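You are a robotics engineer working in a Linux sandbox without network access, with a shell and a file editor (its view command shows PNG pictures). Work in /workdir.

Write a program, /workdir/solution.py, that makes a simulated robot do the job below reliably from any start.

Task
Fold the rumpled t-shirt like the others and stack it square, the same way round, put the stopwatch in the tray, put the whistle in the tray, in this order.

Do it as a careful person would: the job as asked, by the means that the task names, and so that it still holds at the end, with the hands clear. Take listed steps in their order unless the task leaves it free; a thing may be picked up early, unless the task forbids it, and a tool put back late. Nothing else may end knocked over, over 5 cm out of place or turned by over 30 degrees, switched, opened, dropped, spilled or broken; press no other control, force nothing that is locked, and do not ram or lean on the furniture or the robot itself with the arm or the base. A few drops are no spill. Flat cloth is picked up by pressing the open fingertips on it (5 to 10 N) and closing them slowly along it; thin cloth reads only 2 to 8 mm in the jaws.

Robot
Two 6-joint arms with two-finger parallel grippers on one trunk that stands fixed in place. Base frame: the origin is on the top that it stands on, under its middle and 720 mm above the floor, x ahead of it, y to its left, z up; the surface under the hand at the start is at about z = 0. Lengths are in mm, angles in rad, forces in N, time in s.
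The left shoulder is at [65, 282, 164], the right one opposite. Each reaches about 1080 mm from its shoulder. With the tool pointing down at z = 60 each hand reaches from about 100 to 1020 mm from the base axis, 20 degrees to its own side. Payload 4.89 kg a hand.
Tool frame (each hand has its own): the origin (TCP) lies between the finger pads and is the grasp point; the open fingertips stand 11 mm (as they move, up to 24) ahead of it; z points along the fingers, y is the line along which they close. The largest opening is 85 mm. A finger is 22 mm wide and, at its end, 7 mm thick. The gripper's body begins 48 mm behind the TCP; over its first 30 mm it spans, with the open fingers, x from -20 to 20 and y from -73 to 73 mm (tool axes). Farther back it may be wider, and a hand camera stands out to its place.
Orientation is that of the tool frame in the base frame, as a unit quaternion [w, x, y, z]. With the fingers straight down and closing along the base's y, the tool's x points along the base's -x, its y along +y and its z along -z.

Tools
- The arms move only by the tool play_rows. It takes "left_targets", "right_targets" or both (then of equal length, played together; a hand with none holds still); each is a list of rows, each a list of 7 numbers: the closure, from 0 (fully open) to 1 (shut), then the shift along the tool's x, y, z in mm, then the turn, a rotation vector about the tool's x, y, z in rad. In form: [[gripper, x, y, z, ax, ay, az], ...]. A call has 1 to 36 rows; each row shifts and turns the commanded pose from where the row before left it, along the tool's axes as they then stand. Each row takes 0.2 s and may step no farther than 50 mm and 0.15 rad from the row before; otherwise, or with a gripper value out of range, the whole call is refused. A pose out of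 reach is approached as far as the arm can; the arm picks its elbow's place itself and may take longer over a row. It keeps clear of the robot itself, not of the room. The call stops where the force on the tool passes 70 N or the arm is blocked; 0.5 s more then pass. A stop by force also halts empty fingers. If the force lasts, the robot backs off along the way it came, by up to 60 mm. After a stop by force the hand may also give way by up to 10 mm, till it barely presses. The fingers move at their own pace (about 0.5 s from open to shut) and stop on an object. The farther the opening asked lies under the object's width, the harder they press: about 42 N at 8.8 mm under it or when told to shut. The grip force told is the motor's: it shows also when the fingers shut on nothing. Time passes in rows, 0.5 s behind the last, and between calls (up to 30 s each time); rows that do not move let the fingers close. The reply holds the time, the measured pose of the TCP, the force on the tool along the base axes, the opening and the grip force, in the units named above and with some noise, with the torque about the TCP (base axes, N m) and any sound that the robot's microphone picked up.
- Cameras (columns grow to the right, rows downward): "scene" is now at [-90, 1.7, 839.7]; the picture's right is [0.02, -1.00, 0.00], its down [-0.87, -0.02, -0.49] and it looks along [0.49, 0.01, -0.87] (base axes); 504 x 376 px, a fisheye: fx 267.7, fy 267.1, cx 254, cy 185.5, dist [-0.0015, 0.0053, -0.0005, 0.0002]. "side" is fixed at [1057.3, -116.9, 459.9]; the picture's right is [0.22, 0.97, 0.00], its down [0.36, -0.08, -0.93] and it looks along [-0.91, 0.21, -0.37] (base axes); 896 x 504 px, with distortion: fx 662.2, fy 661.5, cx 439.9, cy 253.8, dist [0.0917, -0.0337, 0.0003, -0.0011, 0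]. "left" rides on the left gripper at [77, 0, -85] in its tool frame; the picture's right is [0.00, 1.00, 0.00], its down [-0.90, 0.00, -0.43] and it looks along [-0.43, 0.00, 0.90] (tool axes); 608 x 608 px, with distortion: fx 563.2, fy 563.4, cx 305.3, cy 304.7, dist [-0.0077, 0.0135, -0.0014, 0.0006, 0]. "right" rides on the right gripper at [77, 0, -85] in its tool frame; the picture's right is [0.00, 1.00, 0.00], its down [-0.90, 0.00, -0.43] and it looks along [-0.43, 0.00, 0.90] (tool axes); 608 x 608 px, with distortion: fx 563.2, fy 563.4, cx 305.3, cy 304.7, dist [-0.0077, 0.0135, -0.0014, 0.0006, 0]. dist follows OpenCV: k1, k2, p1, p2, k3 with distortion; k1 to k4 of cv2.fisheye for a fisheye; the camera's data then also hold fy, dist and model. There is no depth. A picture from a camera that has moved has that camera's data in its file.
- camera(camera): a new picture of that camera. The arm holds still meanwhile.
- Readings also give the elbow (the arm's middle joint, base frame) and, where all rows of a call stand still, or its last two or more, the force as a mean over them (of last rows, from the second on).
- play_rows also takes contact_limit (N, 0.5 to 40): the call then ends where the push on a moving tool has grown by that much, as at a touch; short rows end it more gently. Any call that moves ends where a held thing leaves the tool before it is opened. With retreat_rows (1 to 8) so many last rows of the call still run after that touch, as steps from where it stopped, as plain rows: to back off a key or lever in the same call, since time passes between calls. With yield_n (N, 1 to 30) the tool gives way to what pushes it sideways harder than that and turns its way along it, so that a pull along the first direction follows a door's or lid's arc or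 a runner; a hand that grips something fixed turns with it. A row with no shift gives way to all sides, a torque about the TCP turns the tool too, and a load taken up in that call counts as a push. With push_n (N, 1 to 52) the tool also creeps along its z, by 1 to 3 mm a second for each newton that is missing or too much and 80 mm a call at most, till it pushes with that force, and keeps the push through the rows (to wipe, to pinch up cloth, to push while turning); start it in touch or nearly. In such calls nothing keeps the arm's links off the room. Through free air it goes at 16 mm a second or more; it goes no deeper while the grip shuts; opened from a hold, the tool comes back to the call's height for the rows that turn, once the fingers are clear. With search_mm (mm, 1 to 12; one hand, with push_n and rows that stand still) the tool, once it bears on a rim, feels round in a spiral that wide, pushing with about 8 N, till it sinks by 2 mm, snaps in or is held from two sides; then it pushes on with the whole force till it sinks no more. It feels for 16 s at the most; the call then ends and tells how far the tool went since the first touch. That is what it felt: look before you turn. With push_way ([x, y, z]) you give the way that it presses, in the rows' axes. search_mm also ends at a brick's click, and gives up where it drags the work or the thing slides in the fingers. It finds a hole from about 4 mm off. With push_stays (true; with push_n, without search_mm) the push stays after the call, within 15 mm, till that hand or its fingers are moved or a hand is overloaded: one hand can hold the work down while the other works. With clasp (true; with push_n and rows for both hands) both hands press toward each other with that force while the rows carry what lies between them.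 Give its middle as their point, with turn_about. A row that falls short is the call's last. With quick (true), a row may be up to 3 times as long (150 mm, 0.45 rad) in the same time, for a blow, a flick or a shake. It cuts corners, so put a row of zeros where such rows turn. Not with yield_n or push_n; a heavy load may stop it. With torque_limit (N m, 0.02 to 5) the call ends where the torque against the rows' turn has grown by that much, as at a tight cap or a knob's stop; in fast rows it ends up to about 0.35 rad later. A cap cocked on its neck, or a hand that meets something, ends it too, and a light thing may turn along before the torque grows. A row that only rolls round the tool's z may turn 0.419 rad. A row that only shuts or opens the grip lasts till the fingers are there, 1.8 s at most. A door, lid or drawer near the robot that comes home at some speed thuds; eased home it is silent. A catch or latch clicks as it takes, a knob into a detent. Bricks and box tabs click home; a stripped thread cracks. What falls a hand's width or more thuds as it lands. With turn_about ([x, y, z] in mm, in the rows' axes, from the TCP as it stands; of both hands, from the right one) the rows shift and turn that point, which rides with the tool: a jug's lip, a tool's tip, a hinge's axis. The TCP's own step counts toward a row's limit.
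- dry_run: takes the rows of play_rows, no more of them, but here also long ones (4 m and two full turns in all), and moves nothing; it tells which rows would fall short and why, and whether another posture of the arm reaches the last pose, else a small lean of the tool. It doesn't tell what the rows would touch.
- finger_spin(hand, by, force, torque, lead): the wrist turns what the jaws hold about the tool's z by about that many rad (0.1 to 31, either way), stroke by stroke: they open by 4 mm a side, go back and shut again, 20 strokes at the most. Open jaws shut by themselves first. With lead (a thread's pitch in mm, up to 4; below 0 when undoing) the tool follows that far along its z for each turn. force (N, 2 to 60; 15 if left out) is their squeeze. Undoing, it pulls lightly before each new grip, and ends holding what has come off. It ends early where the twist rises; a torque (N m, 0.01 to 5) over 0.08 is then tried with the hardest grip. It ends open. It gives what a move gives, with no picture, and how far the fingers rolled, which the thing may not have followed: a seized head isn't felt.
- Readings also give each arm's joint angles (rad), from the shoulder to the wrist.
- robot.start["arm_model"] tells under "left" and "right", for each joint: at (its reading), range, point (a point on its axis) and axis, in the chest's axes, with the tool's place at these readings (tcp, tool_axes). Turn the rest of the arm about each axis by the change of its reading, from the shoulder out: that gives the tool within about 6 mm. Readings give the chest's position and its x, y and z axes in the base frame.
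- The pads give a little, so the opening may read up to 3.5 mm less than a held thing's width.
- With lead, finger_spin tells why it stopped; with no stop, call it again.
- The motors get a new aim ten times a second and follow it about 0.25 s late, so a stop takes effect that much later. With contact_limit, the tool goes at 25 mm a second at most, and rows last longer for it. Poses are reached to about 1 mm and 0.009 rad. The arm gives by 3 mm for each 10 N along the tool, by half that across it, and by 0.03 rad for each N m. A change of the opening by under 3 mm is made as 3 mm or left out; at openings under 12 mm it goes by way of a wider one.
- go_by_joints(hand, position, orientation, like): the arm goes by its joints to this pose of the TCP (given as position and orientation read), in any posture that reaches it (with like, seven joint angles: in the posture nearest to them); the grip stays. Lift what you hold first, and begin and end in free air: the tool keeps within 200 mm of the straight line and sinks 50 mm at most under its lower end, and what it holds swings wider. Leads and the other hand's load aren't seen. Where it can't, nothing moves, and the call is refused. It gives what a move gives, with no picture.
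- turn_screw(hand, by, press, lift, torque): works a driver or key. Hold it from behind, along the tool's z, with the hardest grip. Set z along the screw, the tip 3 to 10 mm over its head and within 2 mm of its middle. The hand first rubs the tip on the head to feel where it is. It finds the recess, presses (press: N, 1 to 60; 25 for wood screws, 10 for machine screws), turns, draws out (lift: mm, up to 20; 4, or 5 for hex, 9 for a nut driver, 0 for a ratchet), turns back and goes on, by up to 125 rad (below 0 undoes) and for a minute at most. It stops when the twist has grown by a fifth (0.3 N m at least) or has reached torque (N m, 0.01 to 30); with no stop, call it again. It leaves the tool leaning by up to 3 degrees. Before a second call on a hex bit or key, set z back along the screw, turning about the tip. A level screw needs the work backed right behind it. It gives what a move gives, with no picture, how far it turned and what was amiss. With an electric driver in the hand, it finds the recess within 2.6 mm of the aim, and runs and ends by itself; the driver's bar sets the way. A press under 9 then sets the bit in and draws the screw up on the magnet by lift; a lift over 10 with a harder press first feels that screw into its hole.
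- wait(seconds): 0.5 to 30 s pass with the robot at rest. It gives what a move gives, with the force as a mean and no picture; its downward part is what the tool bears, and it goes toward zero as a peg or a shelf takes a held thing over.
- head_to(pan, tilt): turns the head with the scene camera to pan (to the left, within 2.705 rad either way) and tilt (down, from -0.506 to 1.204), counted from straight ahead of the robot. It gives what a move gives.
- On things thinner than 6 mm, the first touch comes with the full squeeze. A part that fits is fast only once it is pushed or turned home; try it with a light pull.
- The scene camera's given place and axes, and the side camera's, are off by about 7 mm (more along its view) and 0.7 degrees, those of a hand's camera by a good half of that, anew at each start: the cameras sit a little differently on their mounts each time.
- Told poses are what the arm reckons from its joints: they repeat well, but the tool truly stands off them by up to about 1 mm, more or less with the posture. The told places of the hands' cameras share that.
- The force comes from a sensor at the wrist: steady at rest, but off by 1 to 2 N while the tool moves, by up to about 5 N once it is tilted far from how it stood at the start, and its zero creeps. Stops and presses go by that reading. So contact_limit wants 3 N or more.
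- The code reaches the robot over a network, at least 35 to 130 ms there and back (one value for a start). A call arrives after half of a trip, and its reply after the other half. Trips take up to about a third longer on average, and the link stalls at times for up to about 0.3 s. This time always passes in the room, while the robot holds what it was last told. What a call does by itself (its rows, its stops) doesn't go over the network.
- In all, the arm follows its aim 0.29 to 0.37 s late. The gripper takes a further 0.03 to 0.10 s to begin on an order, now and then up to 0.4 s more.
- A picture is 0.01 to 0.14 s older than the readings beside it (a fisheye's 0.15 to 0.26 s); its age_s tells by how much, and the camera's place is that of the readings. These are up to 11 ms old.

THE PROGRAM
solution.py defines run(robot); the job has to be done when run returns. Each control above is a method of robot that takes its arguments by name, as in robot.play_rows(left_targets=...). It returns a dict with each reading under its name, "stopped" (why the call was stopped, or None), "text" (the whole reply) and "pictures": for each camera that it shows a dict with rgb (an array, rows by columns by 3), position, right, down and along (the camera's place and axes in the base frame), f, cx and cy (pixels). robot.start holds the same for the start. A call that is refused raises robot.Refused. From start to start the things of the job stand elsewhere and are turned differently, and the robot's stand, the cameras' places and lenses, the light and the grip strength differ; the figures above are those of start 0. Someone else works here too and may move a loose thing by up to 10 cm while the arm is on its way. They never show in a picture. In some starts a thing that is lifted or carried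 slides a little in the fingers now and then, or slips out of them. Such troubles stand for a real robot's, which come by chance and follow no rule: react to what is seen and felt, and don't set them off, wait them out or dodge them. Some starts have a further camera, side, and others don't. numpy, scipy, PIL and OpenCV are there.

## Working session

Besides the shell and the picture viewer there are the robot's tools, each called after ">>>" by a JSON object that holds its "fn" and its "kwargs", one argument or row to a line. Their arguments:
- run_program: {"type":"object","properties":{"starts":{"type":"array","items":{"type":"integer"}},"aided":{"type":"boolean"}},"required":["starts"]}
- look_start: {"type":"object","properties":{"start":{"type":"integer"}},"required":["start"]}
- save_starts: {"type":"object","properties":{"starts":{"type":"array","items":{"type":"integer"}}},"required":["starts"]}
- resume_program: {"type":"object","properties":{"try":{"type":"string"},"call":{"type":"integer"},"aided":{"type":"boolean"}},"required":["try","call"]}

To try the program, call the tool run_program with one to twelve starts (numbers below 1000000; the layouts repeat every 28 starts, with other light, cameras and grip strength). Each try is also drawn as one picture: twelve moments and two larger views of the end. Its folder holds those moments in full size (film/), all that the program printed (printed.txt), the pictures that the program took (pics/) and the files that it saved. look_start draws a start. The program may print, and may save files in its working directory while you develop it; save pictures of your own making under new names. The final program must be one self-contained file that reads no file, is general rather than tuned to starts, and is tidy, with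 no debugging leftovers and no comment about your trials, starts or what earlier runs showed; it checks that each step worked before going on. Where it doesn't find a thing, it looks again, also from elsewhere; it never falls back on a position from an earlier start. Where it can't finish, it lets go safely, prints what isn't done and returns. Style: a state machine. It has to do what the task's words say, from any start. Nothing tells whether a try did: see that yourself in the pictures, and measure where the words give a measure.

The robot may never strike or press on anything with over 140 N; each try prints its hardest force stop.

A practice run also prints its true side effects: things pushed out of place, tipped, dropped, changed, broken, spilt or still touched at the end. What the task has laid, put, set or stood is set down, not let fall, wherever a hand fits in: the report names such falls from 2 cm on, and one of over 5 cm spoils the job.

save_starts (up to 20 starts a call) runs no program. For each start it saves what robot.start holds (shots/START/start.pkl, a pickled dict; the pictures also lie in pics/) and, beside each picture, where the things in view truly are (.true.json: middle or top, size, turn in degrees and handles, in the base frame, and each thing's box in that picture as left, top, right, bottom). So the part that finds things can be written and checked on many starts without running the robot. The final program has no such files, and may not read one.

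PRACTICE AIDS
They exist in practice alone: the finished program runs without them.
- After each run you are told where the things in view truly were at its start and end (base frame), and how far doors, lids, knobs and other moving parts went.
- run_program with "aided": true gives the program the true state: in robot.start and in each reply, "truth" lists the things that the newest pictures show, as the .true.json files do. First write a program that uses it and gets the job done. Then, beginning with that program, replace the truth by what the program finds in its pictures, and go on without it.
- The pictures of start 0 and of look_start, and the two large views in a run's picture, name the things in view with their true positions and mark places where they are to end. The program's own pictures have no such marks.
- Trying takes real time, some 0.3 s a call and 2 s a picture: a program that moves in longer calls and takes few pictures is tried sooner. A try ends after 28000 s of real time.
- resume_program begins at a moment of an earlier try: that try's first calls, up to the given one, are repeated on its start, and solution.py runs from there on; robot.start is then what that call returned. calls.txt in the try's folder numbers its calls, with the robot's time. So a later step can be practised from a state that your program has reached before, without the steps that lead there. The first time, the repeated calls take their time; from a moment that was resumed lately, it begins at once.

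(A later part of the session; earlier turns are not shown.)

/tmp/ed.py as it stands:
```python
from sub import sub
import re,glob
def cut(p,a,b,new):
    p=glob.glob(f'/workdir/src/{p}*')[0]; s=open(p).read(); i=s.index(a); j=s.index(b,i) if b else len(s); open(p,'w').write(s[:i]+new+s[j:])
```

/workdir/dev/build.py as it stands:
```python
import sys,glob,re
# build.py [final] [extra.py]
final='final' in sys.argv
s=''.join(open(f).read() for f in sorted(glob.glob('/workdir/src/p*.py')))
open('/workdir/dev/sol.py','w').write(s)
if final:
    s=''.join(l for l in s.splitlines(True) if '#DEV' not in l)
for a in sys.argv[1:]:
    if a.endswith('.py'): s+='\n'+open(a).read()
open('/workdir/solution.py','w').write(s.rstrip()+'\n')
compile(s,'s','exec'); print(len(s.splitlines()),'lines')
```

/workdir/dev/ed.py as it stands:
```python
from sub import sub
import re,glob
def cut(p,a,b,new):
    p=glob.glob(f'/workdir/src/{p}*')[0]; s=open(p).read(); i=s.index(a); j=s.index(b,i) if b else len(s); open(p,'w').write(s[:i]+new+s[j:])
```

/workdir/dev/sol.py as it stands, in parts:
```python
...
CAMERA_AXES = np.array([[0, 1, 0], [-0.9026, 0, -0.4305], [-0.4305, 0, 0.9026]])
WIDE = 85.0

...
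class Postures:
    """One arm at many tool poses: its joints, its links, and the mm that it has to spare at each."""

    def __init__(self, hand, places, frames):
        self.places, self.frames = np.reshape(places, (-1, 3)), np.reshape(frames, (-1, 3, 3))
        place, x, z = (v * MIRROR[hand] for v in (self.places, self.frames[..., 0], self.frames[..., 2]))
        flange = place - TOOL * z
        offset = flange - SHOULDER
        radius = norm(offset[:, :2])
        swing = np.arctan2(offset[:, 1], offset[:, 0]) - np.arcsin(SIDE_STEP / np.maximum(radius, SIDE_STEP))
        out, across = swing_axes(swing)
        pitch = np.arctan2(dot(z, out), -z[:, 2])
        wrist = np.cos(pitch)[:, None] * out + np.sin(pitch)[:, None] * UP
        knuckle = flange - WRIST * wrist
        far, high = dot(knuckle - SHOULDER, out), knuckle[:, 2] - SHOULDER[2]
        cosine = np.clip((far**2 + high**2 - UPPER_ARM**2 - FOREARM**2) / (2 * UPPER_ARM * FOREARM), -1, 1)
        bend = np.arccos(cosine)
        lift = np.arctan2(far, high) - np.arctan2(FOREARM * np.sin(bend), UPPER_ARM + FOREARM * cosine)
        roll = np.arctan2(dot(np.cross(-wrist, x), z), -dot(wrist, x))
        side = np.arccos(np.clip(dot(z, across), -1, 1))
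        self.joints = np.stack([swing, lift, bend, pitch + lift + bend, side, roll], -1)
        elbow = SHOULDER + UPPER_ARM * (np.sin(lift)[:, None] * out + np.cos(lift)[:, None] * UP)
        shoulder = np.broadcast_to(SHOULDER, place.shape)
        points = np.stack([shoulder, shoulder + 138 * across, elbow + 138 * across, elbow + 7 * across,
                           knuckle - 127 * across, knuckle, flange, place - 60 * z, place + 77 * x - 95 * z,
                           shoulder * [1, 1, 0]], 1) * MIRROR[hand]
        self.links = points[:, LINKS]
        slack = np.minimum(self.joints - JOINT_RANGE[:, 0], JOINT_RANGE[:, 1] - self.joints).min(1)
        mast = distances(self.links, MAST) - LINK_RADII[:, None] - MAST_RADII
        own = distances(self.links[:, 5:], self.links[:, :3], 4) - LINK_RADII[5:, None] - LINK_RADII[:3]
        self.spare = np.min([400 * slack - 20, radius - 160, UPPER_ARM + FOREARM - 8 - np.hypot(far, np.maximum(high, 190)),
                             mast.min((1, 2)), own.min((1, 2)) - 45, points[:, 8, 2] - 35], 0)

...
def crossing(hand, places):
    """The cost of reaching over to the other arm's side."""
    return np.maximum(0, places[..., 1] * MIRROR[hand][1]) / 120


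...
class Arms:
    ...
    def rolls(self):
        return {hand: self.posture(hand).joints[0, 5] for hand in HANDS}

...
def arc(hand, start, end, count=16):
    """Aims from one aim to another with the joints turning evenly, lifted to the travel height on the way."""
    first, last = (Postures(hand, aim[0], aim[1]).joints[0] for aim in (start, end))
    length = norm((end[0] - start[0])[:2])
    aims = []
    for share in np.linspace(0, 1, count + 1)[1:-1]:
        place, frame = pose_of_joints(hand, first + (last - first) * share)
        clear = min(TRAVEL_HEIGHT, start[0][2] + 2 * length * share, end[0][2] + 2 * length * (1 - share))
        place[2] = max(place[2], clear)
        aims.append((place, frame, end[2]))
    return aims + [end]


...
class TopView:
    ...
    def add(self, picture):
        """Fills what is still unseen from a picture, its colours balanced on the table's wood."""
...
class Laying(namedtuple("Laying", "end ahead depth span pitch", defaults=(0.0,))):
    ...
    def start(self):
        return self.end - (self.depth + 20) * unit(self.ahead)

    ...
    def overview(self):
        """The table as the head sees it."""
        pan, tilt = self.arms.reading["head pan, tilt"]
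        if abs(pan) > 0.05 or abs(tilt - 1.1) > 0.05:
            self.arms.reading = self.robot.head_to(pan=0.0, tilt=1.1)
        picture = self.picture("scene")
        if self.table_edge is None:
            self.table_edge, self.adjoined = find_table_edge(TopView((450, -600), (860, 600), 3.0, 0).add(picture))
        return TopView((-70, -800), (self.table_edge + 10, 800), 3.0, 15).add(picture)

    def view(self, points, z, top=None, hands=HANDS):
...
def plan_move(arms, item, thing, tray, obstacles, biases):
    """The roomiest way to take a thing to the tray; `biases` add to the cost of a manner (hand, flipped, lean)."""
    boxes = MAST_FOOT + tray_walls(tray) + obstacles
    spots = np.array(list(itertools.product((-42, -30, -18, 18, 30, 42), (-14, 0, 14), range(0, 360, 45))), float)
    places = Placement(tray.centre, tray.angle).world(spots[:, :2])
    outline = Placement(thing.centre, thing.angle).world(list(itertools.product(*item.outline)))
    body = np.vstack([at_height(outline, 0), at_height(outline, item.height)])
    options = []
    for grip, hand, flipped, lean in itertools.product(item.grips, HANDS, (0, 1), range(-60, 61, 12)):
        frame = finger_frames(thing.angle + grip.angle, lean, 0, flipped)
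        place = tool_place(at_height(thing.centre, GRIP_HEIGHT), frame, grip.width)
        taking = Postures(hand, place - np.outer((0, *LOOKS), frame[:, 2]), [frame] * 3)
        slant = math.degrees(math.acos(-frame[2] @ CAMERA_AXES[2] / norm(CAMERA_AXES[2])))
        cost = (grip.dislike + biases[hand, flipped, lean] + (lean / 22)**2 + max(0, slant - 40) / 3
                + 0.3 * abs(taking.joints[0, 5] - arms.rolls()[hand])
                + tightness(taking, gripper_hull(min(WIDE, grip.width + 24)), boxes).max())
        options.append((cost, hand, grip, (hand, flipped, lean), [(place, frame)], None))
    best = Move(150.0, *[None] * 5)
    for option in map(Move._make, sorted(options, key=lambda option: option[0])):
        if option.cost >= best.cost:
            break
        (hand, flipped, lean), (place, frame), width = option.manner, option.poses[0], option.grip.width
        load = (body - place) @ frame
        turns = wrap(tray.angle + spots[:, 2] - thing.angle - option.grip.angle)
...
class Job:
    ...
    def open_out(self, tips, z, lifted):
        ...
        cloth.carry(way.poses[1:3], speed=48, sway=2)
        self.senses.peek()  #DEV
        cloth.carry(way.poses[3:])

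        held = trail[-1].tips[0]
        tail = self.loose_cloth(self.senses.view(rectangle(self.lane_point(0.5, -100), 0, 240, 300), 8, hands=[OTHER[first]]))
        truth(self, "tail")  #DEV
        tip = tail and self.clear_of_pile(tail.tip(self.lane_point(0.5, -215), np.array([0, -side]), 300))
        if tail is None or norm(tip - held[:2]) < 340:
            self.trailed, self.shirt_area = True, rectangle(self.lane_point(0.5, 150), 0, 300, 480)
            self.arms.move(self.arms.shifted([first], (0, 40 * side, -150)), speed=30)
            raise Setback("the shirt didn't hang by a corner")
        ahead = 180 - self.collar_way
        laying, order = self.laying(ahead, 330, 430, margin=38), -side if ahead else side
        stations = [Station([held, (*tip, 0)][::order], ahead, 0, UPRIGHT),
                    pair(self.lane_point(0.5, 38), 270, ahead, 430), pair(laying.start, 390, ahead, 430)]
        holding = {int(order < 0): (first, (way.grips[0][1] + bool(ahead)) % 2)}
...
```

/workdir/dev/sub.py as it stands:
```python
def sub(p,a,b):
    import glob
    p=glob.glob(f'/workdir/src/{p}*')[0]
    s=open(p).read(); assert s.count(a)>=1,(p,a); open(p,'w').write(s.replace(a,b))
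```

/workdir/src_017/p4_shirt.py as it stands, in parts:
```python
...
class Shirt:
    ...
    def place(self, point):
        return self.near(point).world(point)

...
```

View /workdir/v/a.png

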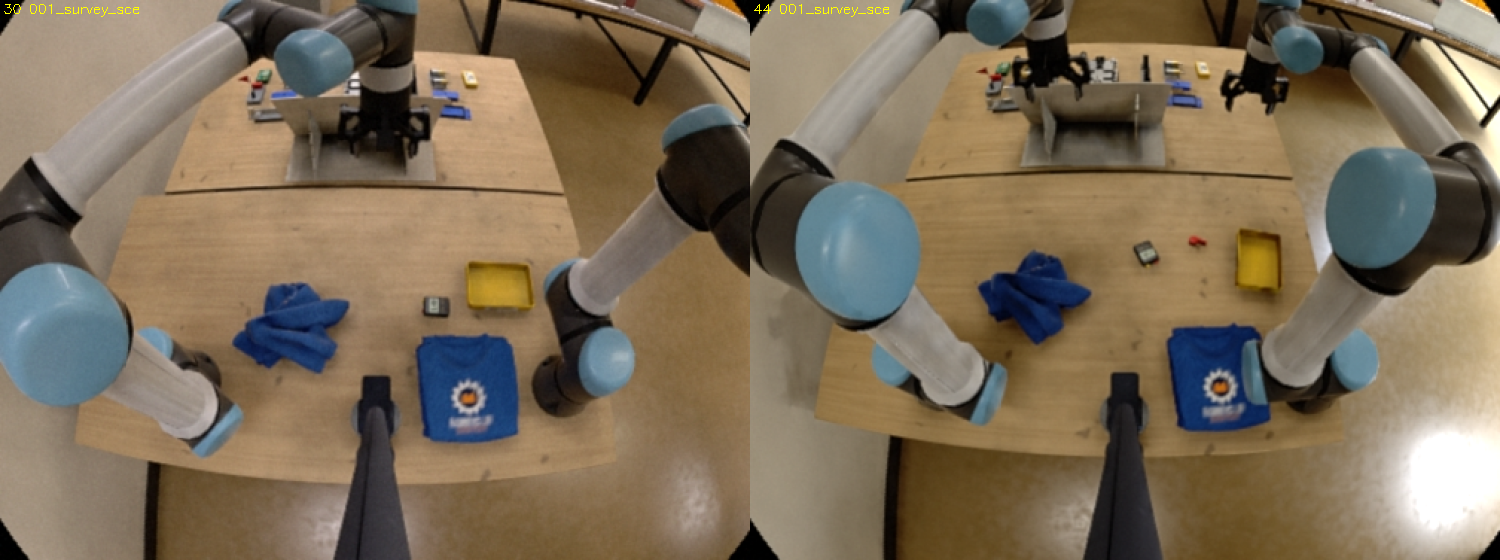

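```bash
cd /workdir; cat > /tmp/e.py <<'E'
from ed import *
sub('p1','''at each."""

    def __init__(self, hand, places, frames):''','''at each."""

    fence = math.inf  # Beyond this x, the things of another table may stand up to the fence's height.

    def __init__(self, hand, places, frames):''')
sub('p1','''        self.spare = np.min([400''','''        outer = np.concatenate([points[:, 4:9], place[:, None]], 1)
        beyond = np.maximum(self.fence - outer[..., 0], outer[..., 2] - FENCE_HEIGHT).min(1) - 45
        self.spare = np.min([400''')
sub('p1','points[:, 8, 2] - 35], 0)','points[:, 8, 2] - 35, beyond], 0)')
sub('p1','WIDE = 85.0','WIDE, FENCE_HEIGHT = 85.0, 290.0')
sub('p2','''        place[2] = max(place[2], clear)
''','''        place[0] = min(place[0], max(Postures.fence - 110, start[0][0], end[0][0]))
        place[2] = max(place[2], clear)
''')
sub('p5','''3.0, 0).add(picture))
''','''3.0, 0).add(picture))
            Postures.fence = self.table_edge + 40 if self.adjoined else math.inf
''')
sub('p5','''+ 0.3 * abs(taking.joints[0, 5] - arms.rolls()[hand])
''','''+ 0.3 * abs(taking.joints[0, 5] - rolls[hand]) + crossing(hand, place) / 2
''')
sub('p5','''    options = []
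    for grip, hand''','''    options, rolls = [], arms.rolls()
    for grip, hand''')
E
PYTHONPATH=dev:$PYTHONPATH python3 /tmp/e.py; python3 dev/build.py; sed -i 's/norm(tip - held\[:2\]) < 340/False/' dev/sol.py; python3 dev/fake.py 2 16; grep -v 'picture\|edge' /tmp/f/log.txt | sed 's/\[0.0, 0.0, [0-9.]*\]//g; s/\.0//g' | cut -c1-150
```

```text
1609 lines
===== 2
STATE survey 0
  rows 12 t 3.1 | l [89, -203, 335]  85 | r [270, -902, 343]  85
  found pile [60.94, -187.49] 180.97 231.83 213.66
 -> inspect
STATE inspect 3.1
  rows 27 t 9.2 | l [513, 263, 257]  85 | r [271, 117, 404]  85
  SHIRT area 36340 box [195.54, 194.35] 228.55 218.37 match 0.19 logo False [381.64, 141.22] 205.51
  flat 09 0 [20, 120] share 0.21 creases 0.19
 -> hang_out
STATE hang_out 9.2
  plan (('left', 1),) spare 14.78 cost 6.95
  rows 14 t 12.7 | l [162, 306, 106]  56 | r [383, -65, 257]  85
  rows 5 t 14.4 | l [162, 306, 21]  56
  rows 10 t 17.1 | l [162, 304, 28]  4
  rows 18 t 21.4 | l [401, -3, 706]  4
  rows 26 t 27.3 | l [403, 524, 194]  4
  rows 5 t 29 | l [403, 524, 194]  4 | r [397, 23, 332]  85
  plan (('right', 1), ('left', 0)) spare 9.4 cost 6.73
  tail tip [243.88, 84.89]
  rows 15 t 32.7 | l [403, 524, 194]  4 | r [244, 85, 81]  50
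  rows 4 t 34.2 | r [244, 85, 21]  50
  rows 9 t 36.7 | r [244, 85, 27]  4
  rows 17 t 40.8 | l [550, 452, 414]  4 | r [550, 22, 414]  4
  rows 1 t 41.7 | l [550, 462, 414]  4 | r [550, 12, 414]  4
  rows 1 t 42.6 | l [550, 472, 414]  4 | r [550, 2, 414]  4
  rows 1 t 43.5 | l [550, 482, 414]  4 | r [550, -8, 414]  4
  rows 1 t 44.4 | l [550, 492, 414]  4 | r [550, -18, 414]  4
  rows 1 t 45.3 | l [550, 502, 414]  4 | r [550, -28, 414]  4
  rows 1 t 46.2 | l [550, 512, 414]  4 | r [550, -38, 414]  4
  stretch 550 [0, 0, 0, 0, 0, 0, 0]
  plan (('right', 1), ('left', 0)) spare 15.9 cost 4.78
  rows 17 t 50.3 | l [206, 517, 34]  4 | r [200, -38, 32]  4
  rows 7 t 52.4 | l [187, 512, 94]  26 | r [170, -38, 96]  26
 -> inspect
STATE inspect 52.4
  rows 14 t 55.9 | l [355, 204, 522]  85 | r [383, -65, 257]  26
  flat 1 0.11 [150, 127] share 0.75 creases 0
 -> spread
STATE spread 55.9
  plan (('left', 1), ('right', 0)) spare 21.1 cost 5.56
  spread top [[229.59, 437.2, 0], [470.7, 137.31, 0]] from 38.8 ahead 0
  rows 12 t 59 | l [238, 426, 83]  42 | r [471, 137, 82]  42
  rows 4 t 60.5 | l [238, 426, 23]  42 | r [471, 137, 22]  42
  rows 8 t 62.8 | l [239, 425, 28]  4 | r [471, 137, 27]  4
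  rows 19 t 67.3 | l [112, 386, 476]  4 | r [100, 7, 474]  4
  rows 1 t 68.2 | l [112, 396, 476]  4 | r [100, -3, 474]  4
  rows 1 t 69.1 | l [112, 406, 476]  4 | r [100, -13, 474]  4
  rows 1 t 70 | l [112, 416, 476]  4 | r [100, -23, 474]  4
  stretch 444.8 [0, 0, 0, 0]
  plan (('left', 1), ('right', 0)) spare 28.88 cost 17
  rows 20 t 74.7 | l [530, 421, 32]  4 | r [530, -23, 32]  4
  rows 4 t 76.2 | l [560, 421, 96]  26 | r [560, -23, 96]  26
 -> inspect
STATE inspect 76.2
  rows 16 t 80.1 | l [533, 500, 257]  26 | r [230, 50, 719]  85
  flat 1 1 [150, 150] share 11 creases 0
 -> halve
STATE halve 80.1
  plan (('right', 1), ('left', 0)) spare 93 cost 14.6
  rows 16 t 84 | l [338, 349, 83]  32 | r [339, 49, 83]  32
  rows 4 t 85.5 | l [338, 349, 23]  32 | r [339, 49, 23]  32
  rows 8 t 87.8 | l [338, 349, 27]  4 | r [339, 49, 27]  4
  rows 13 t 91.1 | l [534, 355, 307]  4 | r [528, 43, 308]  4
  plan (('right', 1), ('left', 0)) spare 93 cost 13.59
  rows 14 t 94.6 | l [268, 344, 34]  4 | r [256, 43, 32]  4
  rows 6 t 96.5 | l [244, 350, 98]  26 | r [232, 43, 97]  26
 -> inspect
STATE inspect 96.5
  rows 9 t 99 | l [381, 166, 442]  85 | r [383, -65, 257]  26
  halved [25, 1, 13, 1, 25] [246, 246, 246, 246, 246] turn 0 03 creases 0
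 -> stack
STATE stack 99
  rows 11 t 101.9 | l [381, 166, 442]  85 | r [32, -171, 335]  85
  found pile [61.31, -187.35] 1811 231.89 2159
  plan (('left', 1), ('right', 0)) spare 12.59 cost 22.94
  plan (('right', 1), ('left', 1)) spare 5.25 cost 15.87
  stack from [[289.1, 307.29, 0], [469.1, 307.38, 0]] side -1
  routes [-33, -33, -64, -63, -85, 5] 31
  rows 31 t 108.8 | l [474, 307, 84]  42 | r [289, 307, 82]  42
  rows 4 t 110.3 | l [474, 307, 24]  42 | r [289, 307, 22]  42
  rows 8 t 112.6 | l [475, 307, 29]  4 | r [289, 307, 27]  4
  rows 28 t 118.9 | l [150, -116, 450]  4 | r [-39, -119, 449]  4
  rows 12 t 122 | l [153, -300, 297]  4 | r [-42, -303, 297]  4
  rows 13 t 125.3 | l [144, -83, 81]  4 | r [-50, -93, 83]  4
  rows 8 t 127.6 | l [143, -53, 145]  26 | r [-46, -80, 147]  26
 -> check_stack
STATE check_stack 127.6
  routes [-64, -24, -74, -38, -87, -98, -16, -82, -74, -33, 11] 41
  rows 41 t 135.5 | l [299, -89, 393]  85 | r [494, -224, 251]  26
  rows 41 t 137.2 | l [78, -159, 433]  85 | r [383, -65, 257]  26
  STACK [-110.34, -99.85] [109.45, 101.48] logo [18.5, -1.93] 1.24 fill 0.84 creases 0
 -> look_over
STATE unstack 137.2
  plan (('left', 1),) spare 29.15 cost 3.91
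  routes [-26, -26, -26, -26, -75, -75, -75, -75, -56, -56, -56, -56, -75, -75, -75, -75] 33
SETBACK no free way for the arms
===== 16
STATE survey 0
  routes [-27, 0] 13
   TIGHT [69.72, 142.54, -12.68]
  rows 13 t 3.3 | l [128, -221, 335]  85 | r [495, -264, 362]  85
  rows 17 t 7.4 | l [538, 380, 257]  85 | r [538, -380, 257]  85
  rows 16 t 11.3 | l [126, -188, 335]  85 | r [460, -156, 257]  85
  routes [-31, -46, 9] 19
  rows 19 t 15.8 | l [408, 496, 498]  85 | r [460, -156, 257]  85
  rows 7 t 17.9 | l [358, 196, 498]  85 | r [460, -156, 257]  85
  rows 6 t 19.8 | l [248, -14, 498]  85 | r [460, -156, 257]  85
  routes [-80, -27, 29] 13
  rows 13 t 23.1 | l [248, -14, 498]  85 | r [86, -171, 335]  85
  found pile [96.83, -207.61] -177.14 232.51 2134
 -> inspect
STATE inspect 23.1
  rows 7 t 25.2 | l [315, 223, 339]  85 | r [86, -171, 335]  85
  SHIRT area 36184 box [286.25, 206.82] 228.17 213.11 match 0.19 logo False [4352, 827] 181.21
  flat 09 0 [20, 121] share 0.21 creases 0.19
 -> hang_out
STATE hang_out 25.2
  plan (('left', 1),) spare 29.58 cost 4.14
  rows 16 t 29.1 | l [302, 324, 107]  56 | r [86, -171, 335]  85
  rows 5 t 30.8 | l [302, 324, 22]  56
  rows 10 t 33.5 | l [302, 322, 29]  4
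  rows 17 t 37.6 | l [427, 60, 706]  4
  rows 24 t 43.1 | l [437, 596, 194]  4
  rows 11 t 46 | l [437, 596, 194]  4 | r [409, 156, 274]  85
  plan (('right', 1), ('left', 0)) spare 21.27 cost 1.27
  tail tip [287.99, 87.64]
  rows 6 t 47.9 | l [437, 596, 194]  4 | r [288, 88, 81]  50
  rows 4 t 49.4 | r [288, 88, 21]  50
  rows 9 t 51.9 | r [288, 88, 27]  4
  rows 17 t 56 | l [619, 524, 414]  4 | r [613, 94, 415]  4
  rows 1 t 56.9 | l [619, 534, 414]  4 | r [613, 84, 415]  4
  rows 1 t 57.8 | l [619, 544, 414]  4 | r [613, 74, 415]  4
  rows 1 t 58.7 | l [619, 554, 414]  4 | r [613, 64, 415]  4
  rows 1 t 59.6 | l [619, 564, 414]  4 | r [613, 54, 415]  4
  rows 1 t 60.5 | l [619, 574, 414]  4 | r [613, 44, 415]  4
  rows 1 t 61.4 | l [619, 584, 414]  4 | r [613, 34, 415]  4
  stretch 550 [0, 0, 0, 0, 0, 0, 0]
  plan (('right', 1), ('left', 0)) spare 30.84 cost 1
  rows 18 t 65.7 | l [269, 589, 33]  4 | r [269, 34, 32]  4
  rows 6 t 67.6 | l [245, 584, 97]  26 | r [239, 34, 96]  26
 -> inspect
STATE inspect 67.6
  rows 13 t 70.9 | l [424, 276, 522]  85 | r [383, -65, 257]  26
  flat 1 0.11 [150, 128] share 0.76 creases 0
 -> spread
STATE spread 70.9
  plan (('left', 1), ('right', 0)) spare 23.52 cost 2.93
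  spread top [[298.14, 509.26, 0], [541.17, 2102, 0]] from 398 ahead 0
  rows 12 t 74 | l [304, 502, 84]  42 | r [541, 210, 82]  42
  rows 4 t 75.5 | l [304, 502, 24]  42 | r [541, 210, 22]  42
  rows 8 t 77.8 | l [305, 501, 29]  4 | r [541, 210, 27]  4
  rows 19 t 82.3 | l [181, 464, 474]  4 | r [169, 78, 474]  4
  rows 1 t 83.2 | l [181, 474, 474]  4 | r [169, 68, 474]  4
  rows 1 t 84.1 | l [181, 484, 474]  4 | r [169, 58, 474]  4
  rows 1 t 85 | l [181, 494, 474]  4 | r [169, 48, 474]  4
  stretch 445.49 [0, 0, 0, 0]
  plan (('left', 1), ('right', 0)) spare 35 cost 0.69
  rows 20 t 89.7 | l [599, 494, 32]  4 | r [599, 48, 32]  4
  rows 4 t 91.2 | l [629, 494, 96]  26 | r [629, 48, 96]  26
 -> inspect
STATE inspect 91.2
  rows 14 t 94.7 | l [340, 349, 609]  85 | r [383, -65, 257]  26
  flat 1 1 [150, 150] share 11 creases 0
 -> halve
STATE halve 94.7
  plan (('right', 1), ('left', 0)) spare 19 cost 11.81
  rows 13 t 98 | l [407, 421, 83]  32 | r [408, 121, 83]  32
  rows 4 t 99.5 | l [407, 421, 23]  32 | r [408, 121, 23]  32
  rows 8 t 101.8 | l [407, 421, 27]  4 | r [408, 121, 27]  4
  rows 13 t 105.1 | l [565, 427, 307]  4 | r [559, 115, 308]  4
  plan (('right', 1), ('left', 0)) spare 19 cost 11.17
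  rows 15 t 108.8 | l [299, 438, 34]  4 | r [287, 115, 32]  4
  rows 6 t 110.7 | l [275, 427, 97]  26 | r [257, 115, 96]  26
 -> inspect
STATE inspect 110.7
  rows 10 t 113.4 | l [412, 238, 442]  85 | r [383, -65, 257]  26
  halved [23, 1, 13, 1, 23] [244, 244, 244, 244, 244] turn 0 04 creases 0
 -> stack
STATE stack 113.4
  routes [-56, -56, -56, -56, -91, -91, -91, -91, -73, -73, -73, -73, -90, -89, -90, -89] 16
SETBACK no free way for the arms
```

```bash
cd /workdir && wc -l src/* && cat src/p0_head* src/p1_kin* src/p2_arms*
```

```text
   60 src/p0_head.py
  217 src/p1_kin.py
  195 src/p2_arms.py
  270 src/p3_vision.py
  169 src/p4_shirt.py
  296 src/p5_skills.py
  382 src/p6_job.py
   20 src/p9_dev.py
 1609 total
"""Folds the rumpled t-shirt onto its pile, then puts the stopwatch and the whistle in the tray.

Lengths are in mm and headings in degrees, in the base frame. A pose is (position, rotation matrix).
"""
import contextlib
import itertools
import math
import pickle  #DEV
import time  #DEV
from collections import Counter, namedtuple

import cv2
import numpy as np
from scipy.spatial import cKDTree
from scipy.spatial.transform import Rotation


class Setback(Exception):
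    """A step didn't go as planned."""


def note(*a):  #DEV
    with open("log.txt", "a") as f:  #DEV
        print(*[np.round(x, 2).tolist() if isinstance(x, (np.ndarray, float, np.floating)) else x for x in a], file=f)  #DEV
#DEV
#DEV
def unit(angle):
    return np.array([math.cos(math.radians(angle)), math.sin(math.radians(angle))])


def heading(vector):
    return math.degrees(math.atan2(vector[1], vector[0]))


def wrap(angle, period=360):
    return (angle + period / 2) % period - period / 2


def norm(vectors):
    return np.linalg.norm(vectors, axis=-1)


def dot(a, b):
    return (a * b).sum(-1)


def at_height(points, z):
    points = np.asarray(points, float)[..., :2]
    return np.concatenate([points, np.full(points.shape[:-1] + (1,), float(z))], -1)


def rectangle(centre, angle, length, width):
    """Corners and edge middles of a rectangle whose length lies along the heading `angle`."""
    steps = np.array([(1, 1), (0, 1), (-1, 1), (-1, 0), (-1, -1), (0, -1), (1, -1), (1, 0)])
    return np.asarray(centre) + steps @ np.array([unit(angle) * length / 2, unit(angle + 90) * width / 2])


def turn_between(a, b):
    return Rotation.from_matrix(a.T @ b).as_rotvec()


# ---------------------------------------------------------------- the arms' geometry

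HANDS = ("left", "right")
OTHER = {"left": "right", "right": "left"}
MIRROR = {"left": np.array([1.0, -1.0, 1.0]), "right": np.ones(3)}
UP = np.array([0.0, 0.0, 1.0])
SHOULDER = np.array([60.0, -420.0, 164.0])
UPPER_ARM, FOREARM, SIDE_STEP, WRIST, TOOL = 425.0, 392.0, 134.0, 100.0, 242.0
JOINT_RANGE = np.array([[-2.96, 2.96], [-1.65, 1.95], [0.03, 2.86], [-1.15, 4.76], [0.25, 2.9], [-3.05, 3.05]])
LINKS = np.array([[9, 0], [0, 1], [1, 2], [2, 3], [3, 4], [4, 5], [5, 6], [6, 7], [8, 8]])
LINK_RADII = np.array([70.0, 65, 55, 62, 45, 48, 48, 48, 25])
MAST = np.array([[[0.0, 0, 0], [-90, 0, 840]], [[0, 0, 40], [60, 0, 90]]])
MAST_RADII = np.array([40.0, 20.0])
CAMERA_PLACE = np.array([77.0, 0.0, -85.0])
CAMERA_AXES = np.array([[0, 1, 0], [-0.9026, 0, -0.4305], [-0.4305, 0, 0.9026]])
WIDE, FENCE_HEIGHT = 85.0, 290.0


def swing_axes(swing):
    zero = np.zeros_like(swing)
    return np.stack([np.cos(swing), np.sin(swing), zero], -1), np.stack([-np.sin(swing), np.cos(swing), zero], -1)


def pose_of_joints(hand, joints):
    swing, lift, elbow, bend, side, roll = joints
    out, across = swing_axes(swing)
    pitch = bend - lift - elbow
    wrist = math.cos(pitch) * out + math.sin(pitch) * UP
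    z = math.cos(side) * across + math.sin(side) * (math.sin(pitch) * out - math.cos(pitch) * UP)
    x = -math.cos(roll) * wrist - math.sin(roll) * np.cross(z, wrist)
    place = SHOULDER + SIDE_STEP * across + WRIST * wrist + TOOL * z
    for length, angle in ((UPPER_ARM, lift), (FOREARM, lift + elbow)):
        place = place + length * (math.sin(angle) * out + math.cos(angle) * UP)
    x, z = x * MIRROR[hand], z * MIRROR[hand]
    return place * MIRROR[hand], np.stack([x, np.cross(z, x), z], 1)


def distances(first, second, samples=7):
    """Distances between the segments (..., n, 2, 3) and the segments (..., m, 2, 3), as (..., n, m)."""
    start = second[..., None, :, 0, :]
    along = second[..., None, :, 1, :] - start
    squared = dot(along, along) + 1e-6
    nearest = np.inf
    for t in np.linspace(0, 1, samples):
        offset = ((1 - t) * first[..., 0, :] + t * first[..., 1, :])[..., None, :] - start
        offset = offset - np.clip(dot(offset, along) / squared, 0, 1)[..., None] * along
        nearest = np.minimum(nearest, dot(offset, offset))
    return np.sqrt(nearest)


class Postures:
    """One arm at many tool poses: its joints, its links, and the mm that it has to spare at each."""

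    fence = math.inf  # Beyond this x, the things of another table may stand up to the fence's height.

    def __init__(self, hand, places, frames):
        self.places, self.frames = np.reshape(places, (-1, 3)), np.reshape(frames, (-1, 3, 3))
        place, x, z = (v * MIRROR[hand] for v in (self.places, self.frames[..., 0], self.frames[..., 2]))
        flange = place - TOOL * z
        offset = flange - SHOULDER
        radius = norm(offset[:, :2])
        swing = np.arctan2(offset[:, 1], offset[:, 0]) - np.arcsin(SIDE_STEP / np.maximum(radius, SIDE_STEP))
        out, across = swing_axes(swing)
        pitch = np.arctan2(dot(z, out), -z[:, 2])
        wrist = np.cos(pitch)[:, None] * out + np.sin(pitch)[:, None] * UP
        knuckle = flange - WRIST * wrist
        far, high = dot(knuckle - SHOULDER, out), knuckle[:, 2] - SHOULDER[2]
        cosine = np.clip((far**2 + high**2 - UPPER_ARM**2 - FOREARM**2) / (2 * UPPER_ARM * FOREARM), -1, 1)
        bend = np.arccos(cosine)
        lift = np.arctan2(far, high) - np.arctan2(FOREARM * np.sin(bend), UPPER_ARM + FOREARM * cosine)
        roll = np.arctan2(dot(np.cross(-wrist, x), z), -dot(wrist, x))
        side = np.arccos(np.clip(dot(z, across), -1, 1))
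        self.joints = np.stack([swing, lift, bend, pitch + lift + bend, side, roll], -1)
        elbow = SHOULDER + UPPER_ARM * (np.sin(lift)[:, None] * out + np.cos(lift)[:, None] * UP)
        shoulder = np.broadcast_to(SHOULDER, place.shape)
        points = np.stack([shoulder, shoulder + 138 * across, elbow + 138 * across, elbow + 7 * across,
                           knuckle - 127 * across, knuckle, flange, place - 60 * z, place + 77 * x - 95 * z,
                           shoulder * [1, 1, 0]], 1) * MIRROR[hand]
        self.links = points[:, LINKS]
        slack = np.minimum(self.joints - JOINT_RANGE[:, 0], JOINT_RANGE[:, 1] - self.joints).min(1)
        mast = distances(self.links, MAST) - LINK_RADII[:, None] - MAST_RADII
        own = distances(self.links[:, 5:], self.links[:, :3], 4) - LINK_RADII[5:, None] - LINK_RADII[:3]
        outer = np.concatenate([points[:, 4:9], place[:, None]], 1)
        beyond = np.maximum(self.fence - outer[..., 0], outer[..., 2] - FENCE_HEIGHT).min(1) - 45
        self.spare = np.min([400 * slack - 20, radius - 160, UPPER_ARM + FOREARM - 8 - np.hypot(far, np.maximum(high, 190)),
                             mast.min((1, 2)), own.min((1, 2)) - 45, points[:, 8, 2] - 35, beyond], 0)

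    def gaps(self, other, mine=slice(None), theirs=slice(None)):
        """The mm to spare between the two arms, for each pair of their postures."""
        apart = distances(self.links[mine, None, 2:], other.links[None, theirs, 1:])
        return (apart - LINK_RADII[2:, None] - LINK_RADII[1:]).min((2, 3)) - 42


def crossing(hand, places):
    """The cost of reaching over to the other arm's side."""
    return np.maximum(0, places[..., 1] * MIRROR[hand][1]) / 120


def finger_frames(ahead, lean, pitch, flipped):
    """Fingers down and closing along `ahead`; their tips pitch toward `ahead` and lean to its left."""
    ahead, lean, pitch = np.broadcast_arrays(ahead, lean, pitch)
    tilt = Rotation.from_euler("ZYX", np.stack([ahead, -pitch, lean], -1), degrees=True)
    return (tilt * Rotation.from_euler("ZY", [90 + 180 * flipped, 180], degrees=True)).as_matrix()


def tool_place(tips, frames, gap):
    """Where the TCP is when the fingertips stand around `tips`, with their lowest edge at its height."""
    reach = math.sqrt(57.15**2 - (gap / 2 - 6)**2) - 32.8
    raised = 9 * np.abs(frames[..., 2, 0]) + (gap / 2 + 7) * np.abs(frames[..., 2, 1])
    return tips + raised[..., None] * UP - reach * frames[..., 2]


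# A station on a way: the fingertips of one or two hands, the heading that they close along,
# the pitch that they should have, and how much that pitch matters.
Station = namedtuple("Station", "tips ahead pitch weight", defaults=(0.0, 1.0))
Way = namedtuple("Way", "grips poses spare cost")
UPRIGHT = 300.0
LEANS, PITCHES = (grid.ravel() for grid in np.meshgrid([-39.0, -26, -13, 0, 13, 26, 39], np.arange(-45.0, 46, 15)))
TILT_CHANGE = ((LEANS[:, None] - LEANS)**2 + (PITCHES[:, None] - PITCHES)**2 / 2) / 900


def crowding(spare):
    return np.maximum(0, 20 - spare) / 8 + np.maximum(0, 2 - spare)


def plan_way(stations, rolls, holding):
    """Picks hands, sides for their cameras and tilts so that the arms have room at all stations.

    `rolls` are the wrists' present angles; `holding` maps a fingertip point's index to a grip
    (hand, flipped) that is given already.
    """
    count = len(stations[0].tips)
    choices = [tuple(zip(hands, flips)) for hands in itertools.permutations(HANDS, count)
               for flips in itertools.product((0, 1), repeat=count)]
    choices = [choice for choice in choices if all(choice[i][:len(grip)] == grip for i, grip in holding.items())]
    tracks = {}
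    for index, (hand, flipped) in {entry for choice in choices for entry in enumerate(choice)}:
        track = []
        for station in stations:
            frames = finger_frames(np.broadcast_to(station.ahead, count)[index], LEANS, PITCHES, flipped)
            postures = Postures(hand, tool_place(np.array(station.tips[index]), frames, 0), frames)
            cost = (LEANS / 30)**2 + station.weight * ((PITCHES - station.pitch) / 30)**2 + crowding(postures.spare)
            if rolls and not track:
                cost = cost + 0.3 * np.abs(postures.joints[:, 5] - rolls[hand])
            kept = np.argsort(cost)[:24]
            track.append((postures, kept, cost[kept]))
        tracks[index, (hand, flipped)] = track
    return min((best_tilts(choice, [tracks[entry] for entry in enumerate(choice)]) for choice in choices),
               key=lambda way: way.cost)


def best_tilts(grips, tracks):
    """The cheapest run of tilts along the stations, by dynamic programming."""
    def change(track, k):
        (before, kept_before, _), (after, kept, _) = track[k - 1], track[k]
        jump = np.abs(before.joints[kept_before, None, 5] - after.joints[kept, 5]) > 2.6
        return TILT_CHANGE[np.ix_(kept_before, kept)] + 500 * jump

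    paired = len(tracks) == 2
    totals, gaps = [], []
    for k, station in enumerate(zip(*tracks)):
        (first, kept, cost), (second, other_kept, other_cost) = station[0], station[-1]
        gaps.append(first.gaps(second, kept, other_kept) if paired else np.full((len(kept), 1), 200.0))
        total = cost[:, None] + crowding(gaps[-1]) + (other_cost if paired else 0)
        if totals:
            reached = (totals[-1][:, None] + change(tracks[0], k)[..., None]).min(0)
            total = total + ((reached[..., None] + change(tracks[1], k)).min(1) if paired else reached)
        totals.append(total)
    poses, spare, onward = [], 200.0, 0
    for k in reversed(range(len(totals))):
        picks = np.unravel_index(np.argmin(totals[k] + onward), totals[k].shape)
        poses.insert(0, {})
        for (hand, _), track, pick in zip(grips, tracks, picks):
            postures, kept, _ = track[k]
            poses[0][hand] = postures.places[kept[pick]], postures.frames[kept[pick]]
            spare = min(spare, postures.spare[kept[pick]], gaps[k][picks])
        if k:
            onward = change(tracks[0], k)[:, picks[0], None] + (change(tracks[1], k)[:, picks[1]] if paired else 0)
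    cost = totals[-1].min()
    return Way(grips, poses, spare if cost < 400 else -200.0, cost)


def in_hand_picture(x, y):
    """Whether these directions (over the distance along the view) are in a hand's picture, beside its open fingers."""
    return (np.abs(x) < 0.52) & (np.abs(y) < 0.52) & ((np.abs(x) < 0.33) | (y < 0.14))


def plan_view(hand, points, present, taken=(), other=None):
    """A pose from which the hand's camera sees all the points, near and from above, and its cost.

    It keeps away from the camera places `taken` before, and from the `other` arm's posture if that must stay.
    """
    centre = (points.min(0) + points.max(0)) / 2
    nearest = max(230.0, 1.7 * norm(points - centre).max())
    slants = [(0, 0)] + list(itertools.product(range(0, 360, 60), (12, 25, 40)))
    angles = np.array([(way, 180 - slant, roll) for way, slant in slants for roll in range(0, 360, 30)])
    ranges = np.repeat(nearest * np.array([1.0, 1.15, 1.35]), len(angles))
    angles = np.tile(angles, (3, 1))
    cameras = Rotation.from_euler("ZYZ", angles, degrees=True).as_matrix()
    eyes = centre - ranges[:, None] * cameras[..., 2]
    frames = cameras @ CAMERA_AXES
    postures = Postures(hand, eyes - frames @ CAMERA_PLACE, frames)
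    local = (points - eyes[:, None]) @ cameras
    rays = np.stack(np.broadcast_arrays(eyes[:, None], points), 2)
    hidden = (distances(postures.links[:, :5], rays) < LINK_RADII[:5, None] + 10).any(1)
    missed = hidden | ~in_hand_picture(local[..., 0] / local[..., 2], local[..., 1] / local[..., 2])
    travel = np.abs(postures.joints - present.joints).max(1)
    cost = 25 * missed.mean(1) + ((180 - angles[:, 1]) / 16)**2 + 2 * ranges / nearest + 0.8 * travel
    cost += crowding(postures.spare - 10) + np.maximum(0, 125 - postures.places[:, 2]) + crossing(hand, postures.places)
    if other is not None:
        cost += crowding(postures.gaps(other)[:, 0] - 10)
    for eye in taken:
        cost += 12 * (norm(eyes - eye) < 0.3 * nearest)
    best = np.argmin(cost)
    return (postures.places[best], Rotation.from_matrix(frames[best]).as_matrix()), cost[best]


# ---------------------------------------------------------------- moving the arms

ROW_SHIFT, ROW_TURN, ROWS_A_CALL = 48.0, 0.145, 36
TRAVEL_HEIGHT = 135.0


def blend(start, end, share):
    """The aim (place, frame, gap) that lies this share of the way between two aims."""
    turn = Rotation.from_rotvec(turn_between(start[1], end[1]) * share).as_matrix()
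    return start[0] + (end[0] - start[0]) * share, start[1] @ turn, start[2] + (end[2] - start[2]) * share


def rows_needed(start, end, speed=ROW_SHIFT):
    return max(norm(end[0] - start[0]) / speed, norm(turn_between(start[1], end[1])) / ROW_TURN)


class Arms:
    """Turns poses in the base frame into rows, and keeps the newest readings."""

    def __init__(self, robot):
        self.robot = robot
        self.reading = robot.start
        self.aim = {hand: (*self.pose(hand), min(WIDE, self.opening(hand))) for hand in HANDS}

    def pose(self, hand):
        w, x, y, z = self.reading[hand + "_orientation"]
        return np.array(self.reading[hand + "_position"], float), Rotation.from_quat([x, y, z, w]).as_matrix()

    def posture(self, hand):
        return Postures(hand, *self.pose(hand))

    def opening(self, hand):
        return self.reading[hand + "_opening"]

    def force(self, hand):
        return np.array(self.reading[hand + "_contact_force"], float)

    def rolls(self):
        return {hand: self.posture(hand).joints[0, 5] for hand in HANDS}

    def play(self, steps, **options):
        """Plays one row for each step {hand: aim}. Tells whether a touch that was asked for ended them."""
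        for first in range(0, len(steps), ROWS_A_CALL):
            rows = {hand: [] for hand in steps[0]}
            for step in steps[first:first + ROWS_A_CALL]:
                for hand, (place, frame, gap) in step.items():
                    here, axes, _ = self.aim[hand]
                    row = [np.clip(1 - gap / WIDE, 0, 1), *(place - here) @ axes, *turn_between(axes, frame)]
                    rows[hand].append([float(value) for value in row])
                    self.aim[hand] = place, frame, gap
            try:
                self.reading = self.robot.play_rows(**{hand + "_targets": rows[hand] for hand in rows}, **options)
                trouble = self.reading["stopped"]
            except self.robot.Refused as refusal:
                trouble = f"refused: {refusal}"
            note("  rows", len(steps), "t", self.reading["time"], *[x for h in rows for x in ("|", h[0], np.round(self.pose(h)[0]), self.force(h), self.opening(h))], *[s for s in self.reading["text"].split("\n") if "short by" in s or "sound" in s])  #DEV
            if not trouble and max(norm(self.aim[hand][0] - self.pose(hand)[0]) for hand in rows) > 15:
                trouble = "an arm fell short"
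            if trouble:
                note("  TROUBLE", trouble)  #DEV
                self.aim.update({hand: (*self.pose(hand), self.aim[hand][2]) for hand in rows})
                if "contact_limit" in options and "left the tool" not in trouble:
                    return True
                raise Setback(trouble)
        return False

    def trace(self, legs, speed=ROW_SHIFT, rounded=False):
        """Steps along the legs {hand: (place, frame[, gap])}; if `rounded`, at an even pace through their ends."""
        corners = [{hand: self.aim[hand] for hand in HANDS if any(hand in leg for leg in legs)}]
        times = [0.0]
        for leg in legs:
            last = corners[-1]
            corners.append({hand: (*leg.get(hand, aim), aim[2])[:3] for hand, aim in last.items()})
            rows = max(1e-3, *(rows_needed(last[hand], corners[-1][hand], speed) for hand in last))
            times.append(times[-1] + (rows if rounded else math.ceil(rows)))
        steps = []
        for moment in np.linspace(0, times[-1], math.ceil(times[-1]) + 1)[1:]:
            k = min(np.searchsorted(times, moment - 1e-9), len(legs))
            share = (moment - times[k - 1]) / (times[k] - times[k - 1])
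            steps.append({hand: blend(corners[k - 1][hand], corners[k][hand], share) for hand in corners[0]})
        return steps

    def move(self, *legs, speed=ROW_SHIFT, **options):
        return self.play(self.trace(legs, speed), **options)

    def carry(self, legs, speed=42.0, sway=5):
        """Moves hanging cloth: the pace changes over `sway` rows, one swing of it, so that it hangs still."""
        steps = self.trace(legs, speed, rounded=True)
        padded = [{hand: self.aim[hand] for hand in steps[0]}] * (sway - 1) + steps + steps[-1:] * (sway - 1)
        eased = [{} for _ in range(len(steps) + sway - 1)]
        for (k, step), hand in itertools.product(enumerate(eased), steps[0]):
            places, frames, gaps = zip(*(near[hand] for near in padded[k:k + sway]))
            step[hand] = np.mean(places, 0), Rotation.from_matrix(np.array(frames)).mean().as_matrix(), gaps[-1]
        self.play(eased)

    def shifted(self, hands, shift=(0, 0, 0), gap=None):
        """A leg that shifts these hands from their aims, and sets their gap if one is given."""
        return {hand: (self.aim[hand][0] + shift, self.aim[hand][1], self.aim[hand][2] if gap is None else gap)
                for hand in hands}

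    def courses(self, hand, goal):
        """Runs of aims, one for each row, that take a hand to a goal: the direct one first, then ever wider detours."""
        start, rest = self.aim[hand], self.resting_aims(hand)[-1]
        leaving, arriving = swung_out(hand, start), swung_out(hand, goal)
        for between in ([], [leaving, arriving], [rest], [leaving, rest, arriving]):
            stops = [start, *between, goal]
            legs = [{hand: (*aim[:2], goal[2])} for ends in zip(stops, stops[1:]) for aim in arc(hand, *ends)]
            yield [start] + [step[hand] for step in self.trace(legs, rounded=True)]

    def travel(self, goals, alone=False):
        """Takes hands through free air to their goals {hand: aim}. Unless they go `alone`, the other may make way."""
        choices = [list(self.courses(hand, goals.get(hand, self.aim[hand]))) if hand in goals or not alone
                   else [[self.aim[hand]]] for hand in HANDS]
        routes = []
        for courses in sorted(itertools.product(*choices), key=lambda both: sum(map(len, both))):
            routes.append(interleave(*courses))
            if routes[-1][1] > -3:
                break
        steps, spare = max(routes, key=lambda route: route[1])
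        if len(routes) > 1: note("  routes", np.round([r[1] for r in routes]), len(steps))  #DEV
        if spare < -25:
            raise Setback("no free way for the arms")
        self.play(steps)

    def resting_aims(self, hand):
        """Aims for an idle hand, ever farther out to its side."""
        roll = np.clip(self.rolls()[hand], -2.2, 2.2)
        return [(*pose_of_joints(hand, (swing, -0.05, 1.85, 1.8, math.pi / 2, roll)), self.aim[hand][2])
                for swing in (0.55, 0.3, 0.05, -0.2, -0.45, -0.7)]

    def idle_aims(self, hand):
        """Aims where a hand may wait: where it is, at rest, or drawn up high."""
        roll = np.clip(self.rolls()[hand], -2.2, 2.2)
        high = [(*pose_of_joints(hand, (swing, -0.35, 1.5, 1.15, math.pi / 2, roll)), self.aim[hand][2]) for swing in (0.3, 0.7)]
        return [self.aim[hand]] + self.resting_aims(hand) + high

    def rest(self, step):
        self.travel({hand: self.resting_aims(hand)[step] for hand in HANDS})

    def out_of_the_way(self, hand, poses, points=None):
        """An aim for this hand that is clear of the other at its poses, and of that one's view of the points."""
        aims = self.idle_aims(hand)
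        idle = postures_at(hand, aims)
        spare = idle.gaps(postures_at(OTHER[hand], poses)).min(1)
        if points is not None:
            rays = np.stack(np.broadcast_arrays(poses[0][0] + poses[0][1] @ CAMERA_PLACE, points), 1)
            spare = np.minimum(spare, (distances(idle.links[:, 3:], rays) - LINK_RADII[3:, None]).min((1, 2)) - 40)
        return aims[np.argmax(np.minimum(spare, 25))]

    def send(self, hand, aim, later=(), points=None):
        """Takes one hand to an aim, with the other out of its way there and at its later poses."""
        self.travel({hand: aim, OTHER[hand]: self.out_of_the_way(OTHER[hand], [aim, *later], points)})


def interleave(left, right):
    """Steps that take both arms along their courses, each waiting where the other must pass, and the mm to spare."""
    first, second = (postures_at(hand, aims) for hand, aims in zip(HANDS, (left, right)))
    spare = np.minimum(np.minimum(first.gaps(second), second.gaps(first).T), np.minimum.outer(first.spare, second.spare) + 10)
    totals = np.pad(1 + crowding(spare), (1, 0), constant_values=np.inf)
    totals[0, 0] = 0
    for i, j in np.ndindex(spare.shape):
        totals[i + 1, j + 1] += min(totals[i, j], totals[i, j + 1], totals[i + 1, j])
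    path = [(len(left) - 1, len(right) - 1)]
    while path[0] != (0, 0):
        i, j = path[0]
        path.insert(0, min([(i - 1, j - 1), (i - 1, j), (i, j - 1)], key=lambda cell: totals[cell[0] + 1, cell[1] + 1]))
    least = min(spare[cell] for cell in path) - min(0, spare[0, 0], spare[-1, -1])
    return [{"left": left[i], "right": right[j]} for i, j in path[1:]], least


def postures_at(hand, aims):
    return Postures(hand, [aim[0] for aim in aims], [aim[1] for aim in aims])


def swung_out(hand, aim):
    joints = postures_at(hand, [aim]).joints[0]
    joints[0] -= np.clip(joints[0] + 0.35, 0, 0.45)
    place, frame = pose_of_joints(hand, joints)
    return at_height(place, max(place[2], TRAVEL_HEIGHT)), frame, aim[2]


def arc(hand, start, end, count=16):
    """Aims from one aim to another with the joints turning evenly, lifted to the travel height on the way."""
    first, last = (Postures(hand, aim[0], aim[1]).joints[0] for aim in (start, end))
    length = norm((end[0] - start[0])[:2])
    aims = []
    for share in np.linspace(0, 1, count + 1)[1:-1]:
        place, frame = pose_of_joints(hand, first + (last - first) * share)
        clear = min(TRAVEL_HEIGHT, start[0][2] + 2 * length * share, end[0][2] + 2 * length * (1 - share))
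        place[0] = min(place[0], max(Postures.fence - 110, start[0][0], end[0][0]))
        place[2] = max(place[2], clear)
        aims.append((place, frame, end[2]))
    return aims + [end]
```

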